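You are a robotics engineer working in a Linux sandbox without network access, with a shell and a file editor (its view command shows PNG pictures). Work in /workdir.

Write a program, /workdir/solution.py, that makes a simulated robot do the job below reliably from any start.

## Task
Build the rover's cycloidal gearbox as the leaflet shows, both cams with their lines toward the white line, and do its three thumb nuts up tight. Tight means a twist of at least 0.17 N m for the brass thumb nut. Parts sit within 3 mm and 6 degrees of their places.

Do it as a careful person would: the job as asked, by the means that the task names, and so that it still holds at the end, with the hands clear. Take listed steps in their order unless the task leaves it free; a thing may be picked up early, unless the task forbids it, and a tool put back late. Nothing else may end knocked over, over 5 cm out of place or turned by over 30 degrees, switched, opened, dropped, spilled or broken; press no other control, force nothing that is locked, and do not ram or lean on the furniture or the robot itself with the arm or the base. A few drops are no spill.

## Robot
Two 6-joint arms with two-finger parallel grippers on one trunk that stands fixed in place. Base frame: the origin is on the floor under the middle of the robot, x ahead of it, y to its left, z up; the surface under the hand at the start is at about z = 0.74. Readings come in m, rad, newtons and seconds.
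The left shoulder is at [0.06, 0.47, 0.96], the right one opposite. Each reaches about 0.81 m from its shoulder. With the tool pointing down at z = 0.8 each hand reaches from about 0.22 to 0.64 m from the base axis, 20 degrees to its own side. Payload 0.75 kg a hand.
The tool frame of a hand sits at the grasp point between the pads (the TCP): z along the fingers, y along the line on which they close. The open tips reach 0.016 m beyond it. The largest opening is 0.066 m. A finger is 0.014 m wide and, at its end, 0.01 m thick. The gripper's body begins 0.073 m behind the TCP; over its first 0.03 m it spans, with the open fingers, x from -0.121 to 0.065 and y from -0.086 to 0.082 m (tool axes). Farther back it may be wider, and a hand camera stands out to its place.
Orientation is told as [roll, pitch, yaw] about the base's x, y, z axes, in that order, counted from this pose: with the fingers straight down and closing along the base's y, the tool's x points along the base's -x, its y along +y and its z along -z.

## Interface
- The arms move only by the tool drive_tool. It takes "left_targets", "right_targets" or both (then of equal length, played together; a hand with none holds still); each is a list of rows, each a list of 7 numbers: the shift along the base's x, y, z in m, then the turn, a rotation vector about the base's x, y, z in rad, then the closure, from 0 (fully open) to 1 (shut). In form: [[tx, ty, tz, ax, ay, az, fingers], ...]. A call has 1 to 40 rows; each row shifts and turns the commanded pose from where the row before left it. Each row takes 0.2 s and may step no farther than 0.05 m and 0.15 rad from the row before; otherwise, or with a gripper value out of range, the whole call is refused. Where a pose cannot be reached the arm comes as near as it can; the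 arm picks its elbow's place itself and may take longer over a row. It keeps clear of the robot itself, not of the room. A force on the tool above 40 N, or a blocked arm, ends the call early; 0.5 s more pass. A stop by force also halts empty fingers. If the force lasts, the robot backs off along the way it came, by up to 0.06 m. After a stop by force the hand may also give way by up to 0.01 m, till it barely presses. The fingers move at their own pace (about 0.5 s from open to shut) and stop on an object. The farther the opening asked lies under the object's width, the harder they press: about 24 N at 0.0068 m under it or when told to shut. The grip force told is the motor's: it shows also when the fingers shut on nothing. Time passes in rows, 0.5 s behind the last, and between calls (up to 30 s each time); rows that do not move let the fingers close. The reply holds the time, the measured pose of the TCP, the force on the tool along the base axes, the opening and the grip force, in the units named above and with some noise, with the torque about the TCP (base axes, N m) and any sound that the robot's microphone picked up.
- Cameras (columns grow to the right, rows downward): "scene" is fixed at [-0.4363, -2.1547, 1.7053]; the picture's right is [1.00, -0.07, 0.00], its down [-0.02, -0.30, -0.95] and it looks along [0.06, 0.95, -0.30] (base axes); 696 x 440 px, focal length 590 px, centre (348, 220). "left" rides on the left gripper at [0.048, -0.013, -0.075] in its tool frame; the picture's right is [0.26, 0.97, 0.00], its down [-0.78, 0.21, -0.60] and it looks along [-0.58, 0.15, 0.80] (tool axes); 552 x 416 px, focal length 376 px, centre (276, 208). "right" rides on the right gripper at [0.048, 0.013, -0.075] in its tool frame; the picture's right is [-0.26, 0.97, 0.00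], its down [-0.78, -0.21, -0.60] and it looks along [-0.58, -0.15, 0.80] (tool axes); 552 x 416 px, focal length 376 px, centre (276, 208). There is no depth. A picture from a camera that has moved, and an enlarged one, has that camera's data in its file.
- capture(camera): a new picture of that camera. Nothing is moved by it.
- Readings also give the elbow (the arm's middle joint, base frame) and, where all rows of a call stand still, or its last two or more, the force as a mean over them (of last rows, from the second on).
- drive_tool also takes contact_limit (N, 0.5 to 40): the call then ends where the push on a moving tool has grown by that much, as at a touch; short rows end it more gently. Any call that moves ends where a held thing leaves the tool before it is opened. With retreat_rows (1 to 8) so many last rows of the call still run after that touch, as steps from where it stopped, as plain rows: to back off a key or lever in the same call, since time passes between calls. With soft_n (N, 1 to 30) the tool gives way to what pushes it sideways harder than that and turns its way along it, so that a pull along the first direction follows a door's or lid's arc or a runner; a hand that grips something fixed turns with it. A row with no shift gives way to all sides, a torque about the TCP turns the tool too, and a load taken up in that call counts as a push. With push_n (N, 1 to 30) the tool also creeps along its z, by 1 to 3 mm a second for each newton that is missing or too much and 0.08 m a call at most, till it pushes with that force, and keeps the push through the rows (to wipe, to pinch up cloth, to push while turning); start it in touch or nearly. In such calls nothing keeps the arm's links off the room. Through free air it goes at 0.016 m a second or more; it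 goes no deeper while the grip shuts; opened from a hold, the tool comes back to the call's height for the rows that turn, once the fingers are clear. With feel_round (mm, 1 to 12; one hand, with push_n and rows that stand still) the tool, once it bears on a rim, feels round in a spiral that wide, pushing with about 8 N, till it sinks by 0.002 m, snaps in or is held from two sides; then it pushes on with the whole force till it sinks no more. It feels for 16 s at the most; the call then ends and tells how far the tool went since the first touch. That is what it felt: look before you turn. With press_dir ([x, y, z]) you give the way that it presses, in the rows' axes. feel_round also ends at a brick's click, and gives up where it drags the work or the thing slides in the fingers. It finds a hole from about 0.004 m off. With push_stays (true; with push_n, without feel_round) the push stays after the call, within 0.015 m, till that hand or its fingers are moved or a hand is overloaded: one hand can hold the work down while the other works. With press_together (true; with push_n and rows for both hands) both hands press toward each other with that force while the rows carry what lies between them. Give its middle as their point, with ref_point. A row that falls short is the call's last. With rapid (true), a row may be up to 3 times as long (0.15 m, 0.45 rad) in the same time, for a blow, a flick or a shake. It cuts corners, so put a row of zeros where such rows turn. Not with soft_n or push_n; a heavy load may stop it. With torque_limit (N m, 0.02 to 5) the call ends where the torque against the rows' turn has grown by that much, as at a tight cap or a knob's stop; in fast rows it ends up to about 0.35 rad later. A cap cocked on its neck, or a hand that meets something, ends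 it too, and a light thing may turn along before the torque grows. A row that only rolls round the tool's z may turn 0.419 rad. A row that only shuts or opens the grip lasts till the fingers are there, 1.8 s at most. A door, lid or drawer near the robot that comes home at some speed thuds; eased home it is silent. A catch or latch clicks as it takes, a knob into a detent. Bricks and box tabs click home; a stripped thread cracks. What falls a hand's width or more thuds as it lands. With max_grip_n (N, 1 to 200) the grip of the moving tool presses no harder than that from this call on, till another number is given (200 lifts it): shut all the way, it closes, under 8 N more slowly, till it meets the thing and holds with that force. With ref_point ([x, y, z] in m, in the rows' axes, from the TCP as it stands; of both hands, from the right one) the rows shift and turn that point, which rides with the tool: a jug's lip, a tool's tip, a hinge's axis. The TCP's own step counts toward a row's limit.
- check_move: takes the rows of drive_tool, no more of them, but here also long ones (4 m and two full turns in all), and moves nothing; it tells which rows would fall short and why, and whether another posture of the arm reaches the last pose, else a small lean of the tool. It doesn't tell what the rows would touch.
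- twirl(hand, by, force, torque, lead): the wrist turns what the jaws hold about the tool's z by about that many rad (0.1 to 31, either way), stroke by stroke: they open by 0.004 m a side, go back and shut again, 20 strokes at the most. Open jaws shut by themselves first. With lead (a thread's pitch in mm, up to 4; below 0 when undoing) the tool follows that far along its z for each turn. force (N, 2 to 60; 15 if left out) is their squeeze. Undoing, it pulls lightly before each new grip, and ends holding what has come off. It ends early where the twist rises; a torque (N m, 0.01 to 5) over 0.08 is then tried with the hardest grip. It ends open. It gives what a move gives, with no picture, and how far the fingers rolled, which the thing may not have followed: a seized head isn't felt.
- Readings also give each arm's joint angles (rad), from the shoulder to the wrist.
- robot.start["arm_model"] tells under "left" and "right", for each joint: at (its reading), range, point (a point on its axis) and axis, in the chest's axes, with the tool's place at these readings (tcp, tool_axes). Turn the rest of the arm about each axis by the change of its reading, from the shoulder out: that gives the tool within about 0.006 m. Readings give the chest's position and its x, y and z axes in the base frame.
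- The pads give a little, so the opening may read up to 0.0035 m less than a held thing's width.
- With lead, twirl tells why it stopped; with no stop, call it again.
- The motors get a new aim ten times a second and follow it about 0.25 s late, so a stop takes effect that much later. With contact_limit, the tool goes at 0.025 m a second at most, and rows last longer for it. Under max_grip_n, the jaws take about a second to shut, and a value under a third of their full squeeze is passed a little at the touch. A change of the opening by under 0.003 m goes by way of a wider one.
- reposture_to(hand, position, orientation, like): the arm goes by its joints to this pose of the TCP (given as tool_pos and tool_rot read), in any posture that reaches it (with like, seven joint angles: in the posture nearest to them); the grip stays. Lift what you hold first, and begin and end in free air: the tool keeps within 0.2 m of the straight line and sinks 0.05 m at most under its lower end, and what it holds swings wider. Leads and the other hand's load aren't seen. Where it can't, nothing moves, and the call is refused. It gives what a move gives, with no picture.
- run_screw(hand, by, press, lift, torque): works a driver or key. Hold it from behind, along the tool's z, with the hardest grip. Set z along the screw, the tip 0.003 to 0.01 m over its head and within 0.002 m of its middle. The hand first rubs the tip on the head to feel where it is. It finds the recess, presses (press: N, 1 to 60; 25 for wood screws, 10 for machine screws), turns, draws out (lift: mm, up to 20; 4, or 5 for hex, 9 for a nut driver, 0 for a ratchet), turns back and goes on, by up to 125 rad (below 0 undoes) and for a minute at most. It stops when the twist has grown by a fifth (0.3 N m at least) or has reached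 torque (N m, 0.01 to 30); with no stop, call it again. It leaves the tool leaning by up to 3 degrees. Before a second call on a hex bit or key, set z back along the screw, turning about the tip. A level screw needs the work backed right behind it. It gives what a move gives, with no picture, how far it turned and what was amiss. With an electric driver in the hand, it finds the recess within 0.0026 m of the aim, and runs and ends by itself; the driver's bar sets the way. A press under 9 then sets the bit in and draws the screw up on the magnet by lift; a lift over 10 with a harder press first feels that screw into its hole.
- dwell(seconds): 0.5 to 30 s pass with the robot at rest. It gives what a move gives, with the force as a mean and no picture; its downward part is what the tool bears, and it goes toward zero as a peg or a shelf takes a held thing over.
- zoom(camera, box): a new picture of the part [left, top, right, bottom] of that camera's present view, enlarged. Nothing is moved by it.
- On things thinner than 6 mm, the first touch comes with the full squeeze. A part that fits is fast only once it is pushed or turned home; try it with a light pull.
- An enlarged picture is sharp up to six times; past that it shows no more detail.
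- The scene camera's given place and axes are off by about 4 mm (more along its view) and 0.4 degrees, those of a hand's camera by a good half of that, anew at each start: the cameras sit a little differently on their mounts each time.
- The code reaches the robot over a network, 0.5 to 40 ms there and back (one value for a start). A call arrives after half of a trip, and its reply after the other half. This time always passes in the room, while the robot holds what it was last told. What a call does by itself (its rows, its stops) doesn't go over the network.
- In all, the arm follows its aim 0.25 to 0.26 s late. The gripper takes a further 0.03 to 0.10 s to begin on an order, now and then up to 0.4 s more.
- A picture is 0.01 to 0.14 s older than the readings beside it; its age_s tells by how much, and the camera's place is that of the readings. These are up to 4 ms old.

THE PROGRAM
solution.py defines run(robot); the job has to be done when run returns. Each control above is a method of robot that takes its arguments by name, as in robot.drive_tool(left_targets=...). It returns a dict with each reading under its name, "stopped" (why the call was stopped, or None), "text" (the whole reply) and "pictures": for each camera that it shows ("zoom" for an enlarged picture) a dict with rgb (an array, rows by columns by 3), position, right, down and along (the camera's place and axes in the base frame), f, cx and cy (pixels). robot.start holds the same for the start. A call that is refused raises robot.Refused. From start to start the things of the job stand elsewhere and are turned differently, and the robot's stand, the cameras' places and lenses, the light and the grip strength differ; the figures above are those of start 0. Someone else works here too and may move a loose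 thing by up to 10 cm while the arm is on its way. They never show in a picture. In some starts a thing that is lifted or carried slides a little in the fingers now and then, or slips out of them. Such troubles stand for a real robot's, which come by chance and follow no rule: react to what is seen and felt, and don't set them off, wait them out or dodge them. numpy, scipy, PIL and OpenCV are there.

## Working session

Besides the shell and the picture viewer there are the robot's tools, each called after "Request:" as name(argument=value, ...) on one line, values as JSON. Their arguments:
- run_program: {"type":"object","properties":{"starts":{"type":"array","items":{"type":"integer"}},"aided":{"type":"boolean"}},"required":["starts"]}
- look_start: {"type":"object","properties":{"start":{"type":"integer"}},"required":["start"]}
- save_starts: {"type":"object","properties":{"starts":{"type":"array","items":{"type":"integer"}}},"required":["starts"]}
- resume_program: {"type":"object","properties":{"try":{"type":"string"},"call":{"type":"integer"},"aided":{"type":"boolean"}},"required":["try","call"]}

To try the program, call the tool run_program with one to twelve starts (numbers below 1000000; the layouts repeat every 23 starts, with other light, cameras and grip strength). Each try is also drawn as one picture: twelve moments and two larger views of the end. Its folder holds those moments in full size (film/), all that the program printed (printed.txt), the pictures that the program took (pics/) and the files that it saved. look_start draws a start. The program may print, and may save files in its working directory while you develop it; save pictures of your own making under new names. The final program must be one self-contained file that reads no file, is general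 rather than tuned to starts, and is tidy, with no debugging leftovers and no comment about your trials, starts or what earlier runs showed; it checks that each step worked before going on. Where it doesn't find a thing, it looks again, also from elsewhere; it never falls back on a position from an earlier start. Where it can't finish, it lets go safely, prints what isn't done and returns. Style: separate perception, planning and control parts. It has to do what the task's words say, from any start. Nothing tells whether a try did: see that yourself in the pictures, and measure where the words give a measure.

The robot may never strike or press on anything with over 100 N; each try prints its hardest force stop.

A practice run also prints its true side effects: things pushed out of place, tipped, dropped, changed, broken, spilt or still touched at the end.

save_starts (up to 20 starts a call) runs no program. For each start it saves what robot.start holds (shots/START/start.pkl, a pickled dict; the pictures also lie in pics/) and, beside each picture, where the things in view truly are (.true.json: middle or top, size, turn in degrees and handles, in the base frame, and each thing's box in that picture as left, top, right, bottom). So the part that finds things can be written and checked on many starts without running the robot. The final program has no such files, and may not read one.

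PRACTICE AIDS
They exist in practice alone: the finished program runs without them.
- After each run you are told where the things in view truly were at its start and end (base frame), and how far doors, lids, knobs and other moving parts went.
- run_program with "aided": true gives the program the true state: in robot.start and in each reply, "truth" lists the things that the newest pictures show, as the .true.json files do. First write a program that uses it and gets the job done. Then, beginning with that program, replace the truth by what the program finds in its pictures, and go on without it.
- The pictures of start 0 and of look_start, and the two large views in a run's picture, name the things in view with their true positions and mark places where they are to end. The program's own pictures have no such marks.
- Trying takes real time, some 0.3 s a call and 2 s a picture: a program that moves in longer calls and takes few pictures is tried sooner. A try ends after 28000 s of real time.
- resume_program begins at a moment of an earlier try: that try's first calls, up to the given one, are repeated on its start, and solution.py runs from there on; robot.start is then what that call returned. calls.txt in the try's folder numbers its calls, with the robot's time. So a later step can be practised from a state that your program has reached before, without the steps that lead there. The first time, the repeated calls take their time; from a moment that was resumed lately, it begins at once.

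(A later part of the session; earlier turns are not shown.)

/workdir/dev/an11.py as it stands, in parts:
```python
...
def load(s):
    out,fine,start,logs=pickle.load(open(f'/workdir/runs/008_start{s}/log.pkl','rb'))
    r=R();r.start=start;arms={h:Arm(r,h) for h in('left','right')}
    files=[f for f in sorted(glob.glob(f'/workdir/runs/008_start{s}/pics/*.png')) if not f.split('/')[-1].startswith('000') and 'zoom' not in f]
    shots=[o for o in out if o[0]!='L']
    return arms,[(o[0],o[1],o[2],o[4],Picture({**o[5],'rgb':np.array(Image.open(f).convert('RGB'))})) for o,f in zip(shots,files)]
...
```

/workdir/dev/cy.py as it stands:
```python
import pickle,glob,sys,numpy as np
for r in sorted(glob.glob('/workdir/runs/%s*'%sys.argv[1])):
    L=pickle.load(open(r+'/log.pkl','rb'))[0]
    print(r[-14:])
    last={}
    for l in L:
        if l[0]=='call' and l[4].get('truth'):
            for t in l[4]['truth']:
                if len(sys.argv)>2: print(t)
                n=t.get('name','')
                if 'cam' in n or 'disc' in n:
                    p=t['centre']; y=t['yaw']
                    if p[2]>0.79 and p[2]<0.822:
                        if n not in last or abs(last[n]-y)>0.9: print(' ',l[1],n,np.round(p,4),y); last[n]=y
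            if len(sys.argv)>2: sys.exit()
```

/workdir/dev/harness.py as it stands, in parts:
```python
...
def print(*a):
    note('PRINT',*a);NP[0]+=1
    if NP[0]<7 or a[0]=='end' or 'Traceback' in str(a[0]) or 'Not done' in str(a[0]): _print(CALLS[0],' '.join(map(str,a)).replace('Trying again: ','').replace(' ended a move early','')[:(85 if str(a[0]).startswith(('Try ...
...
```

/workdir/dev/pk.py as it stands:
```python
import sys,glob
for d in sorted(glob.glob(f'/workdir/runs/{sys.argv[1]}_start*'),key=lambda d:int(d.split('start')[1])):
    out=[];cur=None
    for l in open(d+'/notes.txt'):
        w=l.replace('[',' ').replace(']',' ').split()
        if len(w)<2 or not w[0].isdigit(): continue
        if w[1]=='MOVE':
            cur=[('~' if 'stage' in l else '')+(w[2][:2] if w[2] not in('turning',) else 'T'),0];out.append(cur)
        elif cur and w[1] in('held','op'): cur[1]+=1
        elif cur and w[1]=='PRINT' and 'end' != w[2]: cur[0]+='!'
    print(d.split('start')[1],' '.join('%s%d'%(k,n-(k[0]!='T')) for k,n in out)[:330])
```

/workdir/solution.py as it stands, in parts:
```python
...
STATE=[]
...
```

Request:
run_program(starts=[69,70,71,73,74,76,77,78,79,80], aided=true)

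```text
start 69: the program ran to its end; ended at 721 s after 396 calls; force stops 0; side effects: none; picture: runs/044_start69/film.png
truly, at the start (base frame, m): ball bearing middle [0.329, -0.073, 0.744], turned 72.0 degrees; orange lobed disc middle [0.399, 0.292, 0.744], turned 38.0 degrees; red cam middle [0.395, -0.195, 0.744], turned -34.0 degrees; ball bearing middle [0.513, -0.304, 0.744], turned -61.0 degrees; blue lobed disc middle [0.49, -0.219, 0.744], turned 167.0 degrees; white roller middle [0.478, 0.301, 0.751], turned 126.0 degrees; white roller middle [0.567, 0.367, 0.751], turned 75.0 degrees; white roller middle [0.519, 0.246, 0.751], turned -129.0 degrees; white roller middle [0.548, 0.122, 0.751], turned -97.0 degrees; white roller middle [0.648, 0.239, 0.751], turned 3.0 degrees; white roller middle [0.373, 0.076, 0.751], turned -170.0 degrees; output hub middle [0.431, 0.158, 0.763], turned -77.0 degrees; green gearbox cover middle [0.402, -0.416, 0.744], turned 160.0 degrees; brass thumb nut middle [0.607, 0.016, 0.748], turned -168.0 degrees; brass thumb nut middle [0.362, 0.18, 0.748], turned 2.0 degrees; brass thumb nut middle [0.325, -0.122, 0.748], turned -126.0 degrees
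truly, at the end (base frame, m): orange lobed disc middle [0.45, -0.051, 0.8], turned 150.0 degrees; blue lobed disc middle [0.449, -0.047, 0.808], turned -151.0 degrees; white roller middle [0.466, -0.016, 0.807], turned 128.0 degrees; white roller middle [0.487, -0.041, 0.807], turned -109.0 degrees; white roller middle [0.48, -0.073, 0.807], turned -35.0 degrees; white roller middle [0.45, -0.088, 0.807], turned -144.0 degrees; output hub middle [0.45, -0.05, 0.821], turned -31.0 degrees; green gearbox cover middle [0.456, -0.041, 0.822], turned 150.0 degrees; brass thumb nut middle [0.607, 0.016, 0.748], turned -168.0 degrees; brass thumb nut middle [0.325, -0.122, 0.748], turned -126.0 degrees
99 18 parts [450.18 -45.87]
396 end 721.4 cpu 111 MB 293

start 70: the program ran to its end; ended at 842 s after 460 calls; force stops 0; side effects: none; picture: runs/044_start70/film.png
truly, at the start (base frame, m): gold cam middle [0.549, -0.134, 0.744], turned 163.0 degrees; ball bearing middle [0.322, 0.073, 0.744], turned -142.0 degrees; orange lobed disc middle [0.32, 0.289, 0.744], turned -61.0 degrees; red cam middle [0.401, 0.188, 0.744], turned 38.0 degrees; ball bearing middle [0.368, -0.289, 0.744], turned 153.0 degrees; blue lobed disc middle [0.489, -0.212, 0.744], turned 93.0 degrees; white roller middle [0.451, 0.128, 0.751], turned -108.0 degrees; white roller middle [0.559, 0.127, 0.751], turned 87.0 degrees; white roller middle [0.644, 0.238, 0.751], turned -99.0 degrees; white roller middle [0.475, 0.312, 0.751], turned 172.0 degrees; white roller middle [0.373, 0.015, 0.751], turned -149.0 degrees; white roller middle [0.525, 0.119, 0.751], turned 98.0 degrees; white roller middle [0.44, 0.212, 0.751], turned -47.0 degrees; output hub middle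 [0.515, 0.239, 0.763], turned -120.0 degrees; green gearbox cover middle [0.551, -0.373, 0.744], turned -162.0 degrees; brass thumb nut middle [0.367, -0.047, 0.748], turned -79.0 degrees
truly, at the end (base frame, m): orange lobed disc middle [0.5, -0.001, 0.8], turned 90.0 degrees; blue lobed disc middle [0.499, 0.002, 0.808], turned 30.0 degrees; white roller middle [0.53, -0.024, 0.807], turned 100.0 degrees; white roller middle [0.517, 0.035, 0.807], turned -71.0 degrees; white roller middle [0.5, -0.038, 0.807], turned -135.0 degrees; white roller middle [0.537, 0.008, 0.807], turned 90.0 degrees; white roller middle [0.483, 0.035, 0.807], turned -76.0 degrees; output hub middle [0.5, 0.001, 0.821], turned -151.0 degrees; green gearbox cover middle [0.505, 0.01, 0.822], turned 150.0 degrees; brass thumb nut middle [0.613, 0.043, 0.748], turned -166.0 degrees
99 18 parts [501.04  -4.63]
194 the orange disc has swung in the fingers.
460 end 842.1 cpu 125 MB 349

start 71: the program ran to its end; ended at 922 s after 487 calls; force stops 0; side effects: none; picture: runs/044_start71/film.png
truly, at the start (base frame, m): gold cam middle [0.521, 0.011, 0.744], turned 159.0 degrees; ball bearing middle [0.311, 0.227, 0.744], turned -4.0 degrees; orange lobed disc middle [0.534, 0.255, 0.744], turned 12.0 degrees; red cam middle [0.469, -0.22, 0.744], turned -19.0 degrees; ball bearing middle [0.378, -0.254, 0.744], turned 85.0 degrees; blue lobed disc middle [0.304, -0.284, 0.744], turned -112.0 degrees; white roller middle [0.367, 0.311, 0.751], turned -167.0 degrees; white roller middle [0.434, 0.126, 0.751], turned 0.0 degrees; white roller middle [0.327, 0.167, 0.751], turned 9.0 degrees; white roller middle [0.259, 0.151, 0.751], turned -19.0 degrees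; white roller middle [0.288, -0.142, 0.751], turned 135.0 degrees; white roller middle [0.514, -0.056, 0.751], turned -162.0 degrees; white roller middle [0.522, 0.335, 0.751], turned 3.0 degrees; output hub middle [0.315, 0.073, 0.763], turned -178.0 degrees; green gearbox cover middle [0.498, -0.336, 0.744], turned -99.0 degrees; brass thumb nut middle [0.531, -0.145, 0.748], turned 50.0 degrees
truly, at the end (base frame, m): white roller middle [0.37, -0.124, 0.807], turned -72.0 degrees; white roller middle [0.4, -0.138, 0.807], turned -130.0 degrees; output hub middle [0.399, -0.1, 0.821], turned 148.0 degrees; green gearbox cover middle [0.388, -0.1, 0.822], turned -90.0 degrees; brass thumb nut middle [0.531, -0.145, 0.748], turned 50.0 degrees; brass thumb nut middle [0.281, -0.359, 0.748], turned 124.0 degrees; brass thumb nut middle [0.283, -0.032, 0.748], turned -81.0 degrees
121 18 parts [397.35 -93.81]
487 end 921.9 cpu 149 MB 340

start 73: the program ran to its end; ended at 811 s after 447 calls; force stops 0; side effects: none; picture: runs/044_start73/film.png
truly, at the start (base frame, m): gold cam middle [0.514, -0.139, 0.744], turned 120.0 degrees; ball bearing middle [0.517, 0.305, 0.744], turned 77.0 degrees; orange lobed disc middle [0.608, 0.346, 0.744], turned -136.0 degrees; red cam middle [0.576, -0.065, 0.744], turned 103.0 degrees; ball bearing middle [0.326, -0.233, 0.744], turned -58.0 degrees; blue lobed disc middle [0.59, -0.155, 0.744], turned -34.0 degrees; white roller middle [0.386, 0.344, 0.751], turned 66.0 degrees; white roller middle [0.367, 0.144, 0.751], turned 104.0 degrees; white roller middle [0.405, 0.146, 0.751], turned -99.0 degrees; white roller middle [0.392, 0.187, 0.751], turned -65.0 degrees; white roller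 middle [0.65, 0.107, 0.751], turned -21.0 degrees; white roller middle [0.502, 0.175, 0.751], turned 115.0 degrees; white roller middle [0.312, 0.378, 0.751], turned -18.0 degrees; output hub middle [0.412, 0.452, 0.763], turned 39.0 degrees; green gearbox cover middle [0.488, -0.375, 0.744], turned -36.0 degrees; brass thumb nut middle [0.306, 0.028, 0.748], turned 31.0 degrees
truly, at the end (base frame, m): orange lobed disc middle [0.45, -0.002, 0.8], turned -152.0 degrees; blue lobed disc middle [0.449, 0.002, 0.808], turned 27.0 degrees; white roller middle [0.487, 0.008, 0.807], turned -91.0 degrees; white roller middle [0.433, 0.035, 0.807], turned -104.0 degrees; white roller middle [0.467, 0.034, 0.807], turned -121.0 degrees; white roller middle [0.42, -0.024, 0.807], turned -40.0 degrees; white roller middle [0.45, -0.038, 0.807], turned 60.0 degrees; white roller middle [0.48, -0.024, 0.807], turned -161.0 degrees; output hub middle [0.45, 0.0, 0.821], turned -32.0 degrees; green gearbox cover middle [0.439, -0.001, 0.822], turned -90.0 degrees; brass thumb nut middle [0.306, 0.028, 0.748], turned 31.0 degrees
106 18 parts [444.65   1.01]
447 end 811.0 cpu 127 MB 276

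start 74: the program ran to its end; ended at 965 s after 502 calls; force stops 0; side effects: none; picture: runs/044_start74/film.png
truly, at the start (base frame, m): gold cam middle [0.507, 0.317, 0.744], turned -7.0 degrees; ball bearing middle [0.319, -0.024, 0.744], turned -19.0 degrees; orange lobed disc middle [0.528, 0.162, 0.744], turned -102.0 degrees; red cam middle [0.512, -0.175, 0.744], turned 24.0 degrees; ball bearing middle [0.381, 0.198, 0.744], turned 167.0 degrees; blue lobed disc middle [0.587, 0.053, 0.744], turned -120.0 degrees; white roller middle [0.439, 0.364, 0.751], turned 36.0 degrees; white roller middle [0.384, 0.343, 0.751], turned 54.0 degrees; white roller middle [0.555, 0.355, 0.751], turned 91.0 degrees; white roller middle [0.352, 0.425, 0.751], turned 160.0 degrees; white roller middle [0.344, 0.143, 0.751], turned 124.0 degrees; white roller middle [0.308, 0.042, 0.751], turned 147.0 degrees; output hub middle [0.491, 0.259, 0.763], turned 169.0 degrees; green gearbox cover middle [0.388, -0.284, 0.744], turned 126.0 degrees; brass thumb nut middle [0.444, 0.132, 0.748], turned -64.0 degrees; brass thumb nut middle [0.361, -0.128, 0.748], turned 85.0 degrees
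truly, at the end (base frame, m): orange lobed disc middle [0.45, -0.002, 0.8], turned -92.0 degrees; blue lobed disc middle [0.45, 0.002, 0.808], turned -31.0 degrees; white roller middle [0.48, -0.024, 0.807], turned -178.0 degrees; white roller middle [0.487, 0.009, 0.807], turned 54.0 degrees; white roller middle [0.42, -0.024, 0.807], turned -179.0 degrees; white roller middle [0.467, 0.035, 0.807], turned 71.0 degrees; white roller middle [0.45, -0.038, 0.807], turned -139.0 degrees; output hub middle [0.45, 0.0, 0.821], turned 149.0 degrees; green gearbox cover middle [0.455, 0.009, 0.822], turned 150.0 degrees; brass thumb nut middle [0.361, -0.128, 0.748], turned 85.0 degrees; brass thumb nut middle [0.61, -0.073, 0.748], turned 171.0 degrees
166 18 parts [451.19  -6.19]
502 end 965.3 cpu 150 MB 317

start 76: the program ran to its end; ended at 1172 s after 553 calls; force stops 0; side effects: none; picture: runs/044_start76/film.png
truly, at the start (base frame, m): gold cam middle [0.538, 0.048, 0.744], turned 42.0 degrees; ball bearing middle [0.455, 0.174, 0.744], turned 10.0 degrees; orange lobed disc middle [0.249, 0.114, 0.744], turned -106.0 degrees; red cam middle [0.456, -0.286, 0.744], turned -20.0 degrees; ball bearing middle [0.312, -0.316, 0.744], turned -124.0 degrees; blue lobed disc middle [0.261, -0.166, 0.744], turned 90.0 degrees; white roller middle [0.337, 0.231, 0.751], turned -95.0 degrees; white roller middle [0.291, 0.238, 0.751], turned -32.0 degrees; white roller middle [0.31, 0.294, 0.751], turned 162.0 degrees; white roller middle [0.393, 0.042, 0.751], turned -70.0 degrees; white roller middle [0.46, 0.038, 0.751], turned -62.0 degrees; white roller middle [0.529, 0.13, 0.751], turned 55.0 degrees; output hub middle [0.541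, -0.038, 0.763], turned -91.0 degrees; green gearbox cover middle [0.432, -0.457, 0.744], turned -67.0 degrees; brass thumb nut middle [0.327, 0.076, 0.748], turned -170.0 degrees; brass thumb nut middle [0.542, -0.23, 0.748], turned 12.0 degrees
truly, at the end (base frame, m): white roller middle [0.37, -0.124, 0.807], turned -142.0 degrees; output hub middle [0.4, -0.101, 0.821], turned -90.0 degrees; green gearbox cover middle [0.389, -0.101, 0.822], turned -90.0 degrees; brass thumb nut middle [0.542, -0.23, 0.748], turned 12.0 degrees; brass thumb nut middle [0.29, -0.034, 0.748], turned -133.0 degrees
156 18 parts [401.25 -97.65]
465 the fallen90_roller is not where it was seen.
471 the fallen90_roller is no longer where it was seen.
553 end 1172.1 cpu 254 MB 314

start 77: the program ran to its end; ended at 866 s after 451 calls; force stops 0; side effects: none; picture: runs/044_start77/film.png
truly, at the start (base frame, m): gold cam middle [0.32, -0.183, 0.744], turned -106.0 degrees; ball bearing middle [0.356, 0.251, 0.744], turned 107.0 degrees; orange lobed disc middle [0.588, -0.071, 0.744], turned -73.0 degrees; red cam middle [0.32, -0.129, 0.744], turned 145.0 degrees; ball bearing middle [0.358, -0.257, 0.744], turned 82.0 degrees; blue lobed disc middle [0.357, -0.364, 0.744], turned 171.0 degrees; white roller middle [0.42, 0.096, 0.751], turned 88.0 degrees; white roller middle [0.411, 0.15, 0.751], turned -10.0 degrees; white roller middle [0.292, 0.266, 0.751], turned 25.0 degrees; white roller middle [0.563, 0.057, 0.751], turned 70.0 degrees; white roller middle [0.404, 0.211, 0.751], turned 165.0 degrees; white roller middle [0.4, 0.313, 0.751], turned -62.0 degrees; output hub middle [0.48, 0.255, 0.763], turned 92.0 degrees; green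 gearbox cover middle [0.518, -0.406, 0.744], turned -64.0 degrees; brass thumb nut middle [0.399, -0.19, 0.748], turned 15.0 degrees; brass thumb nut middle [0.573, -0.168, 0.748], turned 177.0 degrees
truly, at the end (base frame, m): orange lobed disc middle [0.449, -0.053, 0.8], turned 90.0 degrees; blue lobed disc middle [0.45, -0.048, 0.808], turned -31.0 degrees; white roller middle [0.45, -0.088, 0.807], turned 98.0 degrees; white roller middle [0.466, -0.015, 0.807], turned -99.0 degrees; white roller middle [0.487, -0.041, 0.807], turned 14.0 degrees; white roller middle [0.48, -0.074, 0.807], turned -30.0 degrees; output hub middle [0.45, -0.05, 0.821], turned 30.0 degrees; green gearbox cover middle [0.439, -0.05, 0.822], turned -90.0 degrees
106 18 parts [452.56 -51.23]
451 end 866.4 cpu 127 MB 341

start 78: the program ran to its end; ended at 862 s after 400 calls; force stops 0; side effects: none; picture: runs/044_start78/film.png
truly, at the start (base frame, m): ball bearing middle [0.379, -0.08, 0.744], turned -158.0 degrees; orange lobed disc middle [0.525, 0.405, 0.744], turned 57.0 degrees; red cam middle [0.608, -0.128, 0.744], turned 27.0 degrees; ball bearing middle [0.537, -0.115, 0.744], turned -133.0 degrees; blue lobed disc middle [0.403, -0.23, 0.744], turned 87.0 degrees; white roller middle [0.454, 0.359, 0.751], turned 22.0 degrees; white roller middle [0.372, 0.25, 0.751], turned 106.0 degrees; white roller middle [0.407, 0.324, 0.751], turned 169.0 degrees; white roller middle [0.434, 0.407, 0.751], turned 80.0 degrees; white roller middle [0.572, 0.242, 0.751], turned -76.0 degrees; white roller middle [0.527, 0.319, 0.751], turned -152.0 degrees; output hub middle [0.433, 0.471, 0.763], turned -92.0 degrees; green gearbox cover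 middle [0.517, -0.291, 0.744], turned 90.0 degrees; brass thumb nut middle [0.599, 0.369, 0.748], turned -17.0 degrees; brass thumb nut middle [0.478, 0.21, 0.748], turned 95.0 degrees; brass thumb nut middle [0.376, 0.119, 0.748], turned 150.0 degrees
truly, at the end (base frame, m): orange lobed disc middle [0.5, 0.048, 0.8], turned 30.0 degrees; blue lobed disc middle [0.5, 0.052, 0.808], turned 90.0 degrees; white roller middle [0.537, 0.059, 0.807], turned -123.0 degrees; white roller middle [0.53, 0.026, 0.807], turned 97.0 degrees; white roller middle [0.5, 0.012, 0.807], turned -131.0 degrees; output hub middle [0.433, 0.471, 0.763], turned -92.0 degrees; green gearbox cover middle [0.517, -0.291, 0.744], turned 90.0 degrees; gearbox leaflet middle [0.775, 0.019, 0.873], turned -97.0 degrees
101 18 parts [497.76  50.74]
141 the orange disc is no longer where it was seen.
349 the grip on the roller is not as wide as the part.
391 there is no room to take hold of the roller.
393 there is no room to take hold of the roller.
394 there is no room to take hold of the roller.
400 Not done the roller could not be fitted

start 79: the program ran to its end; ended at 823 s after 452 calls; force stops 1, the hardest at 40 N; side effects: none; picture: runs/044_start79/film.png
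truly, at the start (base frame, m): gold cam middle [0.509, 0.299, 0.744], turned 17.0 degrees; ball bearing middle [0.657, 0.125, 0.744], turned -75.0 degrees; orange lobed disc middle [0.481, 0.191, 0.744], turned 85.0 degrees; red cam middle [0.561, -0.203, 0.744], turned 47.0 degrees; ball bearing middle [0.367, -0.128, 0.744], turned 96.0 degrees; blue lobed disc middle [0.466, -0.206, 0.744], turned 22.0 degrees; white roller middle [0.514, 0.391, 0.751], turned -92.0 degrees; white roller middle [0.469, 0.259, 0.751], turned 55.0 degrees; white roller middle [0.412, 0.082, 0.751], turned 39.0 degrees; white roller middle [0.589, 0.252, 0.751], turned 141.0 degrees; white roller middle [0.418, 0.25, 0.751], turned 106.0 degrees; output hub middle [0.664, -0.073, 0.763], turned 172.0 degrees; green gearbox cover middle [0.654, -0.352, 0.744], turned -148.0 degrees; brass thumb nut middle [0.354, -0.279, 0.748], turned -102.0 degrees; brass thumb nut middle [0.385, -0.048, 0.748], turned 31.0 degrees; brass thumb nut middle [0.668, -0.141, 0.748], turned 21.0 degrees
truly, at the end (base frame, m): orange lobed disc middle [0.499, -0.002, 0.8], turned 90.0 degrees; blue lobed disc middle [0.501, 0.002, 0.808], turned -30.0 degrees; white roller middle [0.53, -0.024, 0.807], turned -77.0 degrees; white roller middle [0.47, -0.024, 0.807], turned 38.0 degrees; white roller middle [0.537, 0.008, 0.807], turned 121.0 degrees; white roller middle [0.516, 0.034, 0.807], turned 160.0 degrees; white roller middle [0.5, -0.038, 0.807], turned 128.0 degrees; white roller middle [0.483, 0.035, 0.807], turned 85.0 degrees; output hub middle [0.499, 0.0, 0.821], turned 150.0 degrees; green gearbox cover middle [0.505, 0.009, 0.822], turned 150.0 degrees; brass thumb nut middle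 [0.354, -0.279, 0.748], turned -102.0 degrees
101 18 parts [496.84   4.08]
171 the right arm: stopped in row 4 (right hand): the force on the tool passed its limit 
452 end 822.9 cpu 116 MB 344

start 80: the program ran to its end; ended at 867 s after 464 calls; force stops 0; side effects: none; picture: runs/044_start80/film.png
truly, at the start (base frame, m): gold cam middle [0.472, 0.276, 0.744], turned 49.0 degrees; orange lobed disc middle [0.354, 0.291, 0.744], turned 173.0 degrees; red cam middle [0.533, -0.199, 0.744], turned 100.0 degrees; ball bearing middle [0.562, -0.077, 0.744], turned -115.0 degrees; blue lobed disc middle [0.347, -0.078, 0.744], turned -147.0 degrees; white roller middle [0.351, 0.186, 0.751], turned 133.0 degrees; white roller middle [0.395, 0.36, 0.751], turned 19.0 degrees; white roller middle [0.361, 0.486, 0.751], turned 155.0 degrees; white roller middle [0.315, 0.106, 0.751], turned -157.0 degrees; white roller middle [0.45, 0.224, 0.751], turned -119.0 degrees; output hub middle [0.58, 0.115, 0.763], turned 127.0 degrees; green gearbox cover middle [0.431, -0.228, 0.744], turned -112.0 degrees; brass thumb nut middle [0.297, 0.027, 0.748], turned 154.0 degrees; brass thumb nut middle [0.475, 0.322, 0.748], turned -23.0 degrees; brass thumb nut middle [0.489, -0.12, 0.748], turned 81.0 degrees
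truly, at the end (base frame, m): orange lobed disc middle [0.45, 0.048, 0.8], turned 89.0 degrees; blue lobed disc middle [0.449, 0.052, 0.808], turned -153.0 degrees; white roller middle [0.487, 0.058, 0.807], turned 155.0 degrees; white roller middle [0.42, 0.026, 0.807], turned -144.0 degrees; white roller middle [0.48, 0.026, 0.807], turned -63.0 degrees; white roller middle [0.466, 0.084, 0.807], turned 32.0 degrees; white roller middle [0.433, 0.084, 0.807], turned -150.0 degrees; white roller middle [0.45, 0.012, 0.807], turned -179.0 degrees; output hub middle [0.45, 0.05, 0.821], turned 149.0 degrees; green gearbox cover middle [0.456, 0.06, 0.822], turned 150.0 degrees; brass thumb nut middle [0.489, -0.12, 0.748], turned 81.0 degrees
154 18 parts [450.16  49.44]
464 end 867.2 cpu 121 MB 312
```

```bash
cd /workdir; python dev/cy.py 044 | grep -v disc | head -120; python dev/pk.py 044_start78 | tail -40
```

```text
ns/044_start69
  110 gold cam [ 0.45  -0.052  0.813] -89.0
  130 gold cam [ 0.45  -0.053  0.801] -90.0
  132 gold cam [ 0.45  -0.053  0.801] -91.0
  133 gold cam [ 0.45  -0.053  0.8  ] -92.0
  164 gold cam [ 0.45  -0.053  0.8  ] -93.0
  182 red cam [ 0.45  -0.048  0.812] -90.0
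  200 gold cam [ 0.45  -0.053  0.8  ] -94.0
  200 red cam [ 0.45  -0.048  0.809] -86.0
  203 red cam [ 0.45  -0.048  0.808] -84.0
  218 red cam [ 0.45  -0.048  0.808] -83.0
  221 red cam [ 0.45  -0.048  0.808] -81.0
ns/044_start70
  130 gold cam [ 0.499 -0.003  0.815] -90.0
  156 gold cam [ 0.5   -0.002  0.8  ] -91.0
  158 gold cam [ 0.5   -0.003  0.802] -93.0
  159 gold cam [ 0.499 -0.003  0.8  ] -97.0
  161 gold cam [ 0.499 -0.002  0.801] -99.0
  196 gold cam [ 0.499 -0.002  0.8  ] -100.0
  217 gold cam [ 0.5   -0.003  0.8  ] -97.0
  235 red cam [0.5   0.003 0.811] -89.0
  258 gold cam [ 0.5   -0.003  0.8  ] -96.0
  258 red cam [0.499 0.002 0.809] -80.0
  261 red cam [0.5   0.002 0.808] -82.0
  278 red cam [0.5   0.003 0.808] -83.0
  279 red cam [0.5   0.003 0.808] -84.0
  281 red cam [0.499 0.003 0.808] -81.0
  283 gold cam [ 0.5   -0.003  0.8  ] -98.0
  283 red cam [0.5   0.003 0.808] -88.0
  286 red cam [0.5   0.003 0.808] -89.0
ns/044_start71
  149 gold cam [ 0.4   -0.103  0.812] -90.0
  168 gold cam [ 0.4   -0.103  0.8  ] -89.0
  198 gold cam [ 0.4   -0.103  0.8  ] -91.0
  216 red cam [ 0.401 -0.097  0.816] -93.0
  220 red cam [ 0.4   -0.098  0.814] -90.0
  242 red cam [ 0.4   -0.097  0.808] -91.0
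  257 red cam [ 0.4   -0.097  0.808] -88.0
  263 red cam [ 0.4   -0.097  0.808] -85.0
  264 red cam [ 0.4   -0.097  0.808] -84.0
  266 red cam [ 0.4   -0.097  0.808] -83.0
  270 red cam [ 0.4   -0.098  0.808] -85.0
  274 red cam [ 0.4   -0.098  0.808] -86.0
ns/044_start73
  118 gold cam [ 0.45  -0.003  0.812] -90.0
  137 gold cam [ 0.45  -0.002  0.801] -91.0
  158 gold cam [ 0.45  -0.002  0.8  ] -90.0
  191 red cam [0.45  0.002 0.821] -88.0
  196 red cam [0.45  0.002 0.808] -87.0
  214 red cam [0.45  0.002 0.808] -86.0
  234 red cam [0.45  0.002 0.808] -85.0
  235 red cam [0.449 0.002 0.808] -82.0
  242 red cam [0.449 0.002 0.808] -79.0
  247 red cam [0.449 0.002 0.808] -80.0
  253 gold cam [ 0.45  -0.002  0.8  ] -86.0
  253 red cam [0.449 0.002 0.808] -74.0
  255 red cam [0.449 0.002 0.808] -73.0
  256 red cam [0.449 0.002 0.808] -77.0
  258 red cam [0.449 0.002 0.808] -78.0
  311 red cam [0.449 0.002 0.808] -80.0
  415 red cam [0.45  0.002 0.808] -81.0
  418 red cam [0.449 0.002 0.808] -82.0
  420 red cam [0.45  0.002 0.808] -81.0
  422 red cam [0.45  0.002 0.808] -82.0
ns/044_start74
  177 gold cam [ 0.45  -0.002  0.813] -89.0
  201 gold cam [ 0.45  -0.002  0.8  ] -88.0
  203 gold cam [ 0.45  -0.003  0.8  ] -89.0
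  205 gold cam [ 0.45  -0.002  0.8  ] -90.0
  237 gold cam [ 0.45  -0.002  0.8  ] -89.0
  256 red cam [0.451 0.004 0.817] -91.0
  263 red cam [0.45  0.003 0.808] -90.0
  279 red cam [0.45  0.003 0.809] -89.0
  311 red cam [0.45  0.003 0.808] -90.0
  312 red cam [0.45  0.003 0.808] -88.0
  315 red cam [0.45  0.003 0.808] -87.0
  318 red cam [0.45  0.003 0.808] -88.0
  319 red cam [0.45  0.003 0.808] -87.0
  324 red cam [0.449 0.002 0.808] -83.0
  326 red cam [0.449 0.002 0.808] -82.0
  327 gold cam [ 0.45  -0.002  0.8  ] -88.0
  327 red cam [0.449 0.002 0.808] -79.0
  329 red cam [0.449 0.002 0.808] -80.0
  473 red cam [0.45  0.002 0.808] -81.0
  475 red cam [0.45  0.002 0.808] -82.0
  476 red cam [0.45  0.002 0.808] -83.0
  477 red cam [0.45  0.002 0.808] -84.0
  478 red cam [0.45  0.002 0.808] -87.0
ns/044_start76
  181 gold cam [ 0.4   -0.103  0.812] -90.0
  186 gold cam [ 0.4   -0.103  0.8  ] -91.0
  201 gold cam [ 0.4   -0.103  0.8  ] -92.0
  203 gold cam [ 0.4   -0.103  0.8  ] -93.0
  232 gold cam [ 0.4   -0.102  0.8  ] -92.0
  249 red cam [ 0.399 -0.097  0.816] -92.0
  252 red cam [ 0.398 -0.097  0.819] -95.0
  254 red cam [ 0.4   -0.096  0.816] -90.0
  262 red cam [ 0.4   -0.097  0.808] -89.0
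  279 gold cam [ 0.4   -0.102  0.8  ] -91.0
  279 red cam [ 0.4   -0.097  0.808] -90.0
  280 red cam [ 0.4   -0.097  0.808] -91.0
  296 red cam [ 0.4   -0.097  0.808] -90.0
  297 red cam [ 0.4   -0.098  0.808] -87.0
  299 red cam [ 0.4   -0.098  0.808] -89.0
  300 red cam [ 0.4   -0.098  0.808] -90.0
  301 red cam [ 0.4   -0.098  0.808] -91.0
ns/044_start77
  119 gold cam [ 0.45  -0.052  0.816] -90.0
  126 gold cam [ 0.45  -0.052  0.8  ] -91.0
  143 gold cam [ 0.45  -0.053  0.8  ] -92.0
  173 gold cam [ 0.449 -0.052  0.8  ] -101.0
  175 gold cam [ 0.449 -0.052  0.8  ] -102.0
  177 gold cam [ 0.449 -0.053  0.8  ] -100.0
  191 red cam [ 0.449 -0.048  0.816] -89.0
  192 red cam [ 0.45  -0.047  0.81 ] -88.0
  210 red cam [ 0.45  -0.047  0.808] -89.0
  211 red cam [ 0.45  -0.047  0.808] -90.0
  228 red cam [ 0.45  -0.047  0.808] -89.0
  229 red cam [ 0.45  -0.047  0.808] -88.0
  231 red cam [ 0.45  -0.047  0.808] -87.0
```

```bash
cd /workdir; cat > dev/cy.py <<'EOF'
import pickle,glob,sys,numpy as np
for r in sorted(glob.glob('/workdir/runs/%s*'%sys.argv[1])):
    L=pickle.load(open(r+'/log.pkl','rb'))[0]
    S={int(l.split()[0]):int(l.split()[2]) for l in open(r+'/notes.txt') if ' STATE ' in l}
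    last={};out={k:[] for k in('gold cam','red cam','orange lobed disc','blue lobed disc','output hub')};fresh=set()
    for l in L:
        if l[0]=='call':
            for t in l[4].get('truth') or []:
                p=t['centre']
                if t['name'] in out and p[2]>0.79 and p[2]<0.822: last[t['name']]=t['yaw'];fresh.add(t['name'])
            if l[1] in S:
                for k in out: out[k].append('%4d'%((last[k]+90+30)%60-30) if k in fresh else '   .')
                fresh=set()
    print(r[-11:])
    for k in out:
        if 'cam' in k or len(sys.argv)>2: print('  ',k[:4],''.join(out[k]))
EOF
python dev/cy.py 044 x; python dev/pk.py 044_start78 | tail -22
```

```text
044_start69
   gold    1  -2  -3  -3  -4  -4   .   .   .   .   .   .   .   .   .
   red     .   .   .   0   6   9   9   9   9   9   9   9   9   9   .
   oran    .   .   0   0   0   0   1   1   1   0   0   0   1   0   0
   blue    .   .   .   .   .   0   0   0  -1  -1  -2  -2  -2  -2  -1
   outp    .   .   .   .   .   .   .   .   .   .   .   .   .   0  -1
044_start70
   gold    0  -9  -7  -7  -6  -8  -8  -8   .   .   .   .   .   .   .
   red     .   .   .   1   8   1   1   1   1   1   1   1   1   1   .
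   oran    .   .   0   0   0  -1  -1  -1  -1  -1  -1  -1  -1   0   0
   blue    .   .   .   .   .   0   0   0   1   1   0   0   0   0   0
   outp    .   .   .   .   .   .   .   .   .   .   .   .   .   0  -1
044_start71
   gold    0   1  -1  -1  -1  -1   .   .   .   .   .   .   .   .   .
   red     .   .   .   0  -1   4   4   4   4   4   4   4   4   4   .
   oran    .   .   0   0   0   0   0   0   0   0   0   0   0   0   0
   blue    .   .   .   .   .   0   0   0   0   0   0   0   0  -2  -3
   outp    .   .   .   .   .   .   .   .   .   .   .   .   .  -2  -2
044_start73
   gold    0  -1   0   0   0   4   4   .   .   .   .   .   .   .   .
   red     .   .   .   3   4  12  12  12  10  10  10  10  10   8   8
   oran    .   .   0   0   0   0   0   0   0   0   0   0   0  -2  -2
   blue    .   .   .   .   .   0   0   0  -1  -1  -1  -1  -1  -3  -3
   outp    .   .   .   .   .   .   .   .   .   .   .   .   .  -2  -2
044_start74
   gold    1   0   1   1   1   2   .   .   .   .   .   .   .   .   .
   red     .   .   .   0   1  10  10  10  10  10  10  10  10   3   3
   oran    .   .   0   0   0   0   0   0   0   0   0   0   0  -2  -2
   blue    .   .   .   .   .   0   0   0   0   0   0   0   0  -2  -1
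   outp    .   .   .   .   .   .   .   .   .   .   .   .   .  -1  -1
044_start76
   gold   -1  -3  -2  -2  -1  -1   .   .   .   .   .   .   .   .   .
   red     .   .   .   1  -1  -1  -1  -1  -1  -1  -1  -1  -1  -1   .
   oran    .   .   0   0   0   0   0   0   0   0   0   0   0   0   0
   blue    .   .   .   .   .   0   0   0   0   0   0   0   0   0   0
   outp    .   .   .   .   .   .   .   .   .   .   .   .   .   0   0
044_start77
   gold   -1  -2 -10 -10 -10 -10   .   .   .   .   .   .   .   .   .
   red     .   .   .   2   0   4   4   4   4   4   4   4  10  10  10
   oran    .   .   0   0   0   0   0   0   0   0   0   0   1   1   0
   blue    .   .   .   .   .   0   1   1   1   1   1   1   2  -1  -1
   outp    .   .   .   .   .   .   .   .   .   .   .   .   .  -1   0
044_start78
   gold    0  -1  -3  -3  -2  -2   .   .   .   .   .   .
   red     .   .   .   1   9   8   8   8   7   7   7   7
   oran    .   .   0   0   0   0   0   0   0   0   0   0
   blue    .   .   .   .   .   0   0   0   0   0   0   0
   outp    .   .   .   .   .   .   .   .   .   .   .   .
044_start79
   gold    1  -2  -6  -6  -6  -6   .   .   .   .   .   .   .   .   .
   red     .   .   .   2   4   0   0   0   0   0   0   0   0   0   .
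   oran    .   .   1   1   1   0   0   0   0   0   1   1   1   0   0
   blue    .   .   .   .   .   1   1   1   1   1   1   1   1   0   0
   outp    .   .   .   .   .   .   .   .   .   .   .   .   .   1   0
044_start80
   gold    0  -1   0   0   0   0   0   0   0   0   0   0   0   0   0
   red     .   .   .   0   5   1   1   1   1   1   1   1   1   1   1
   oran    .   .   0   0   0   0   0   0   0   0   0   0   0  -1  -1
   blue    .   .   .   .   .   0   0   0   0   0   0   0   0  -3  -3
   outp    .   .   .   .   .   .   .   .   .   .   .   .   .  -1  -1
```

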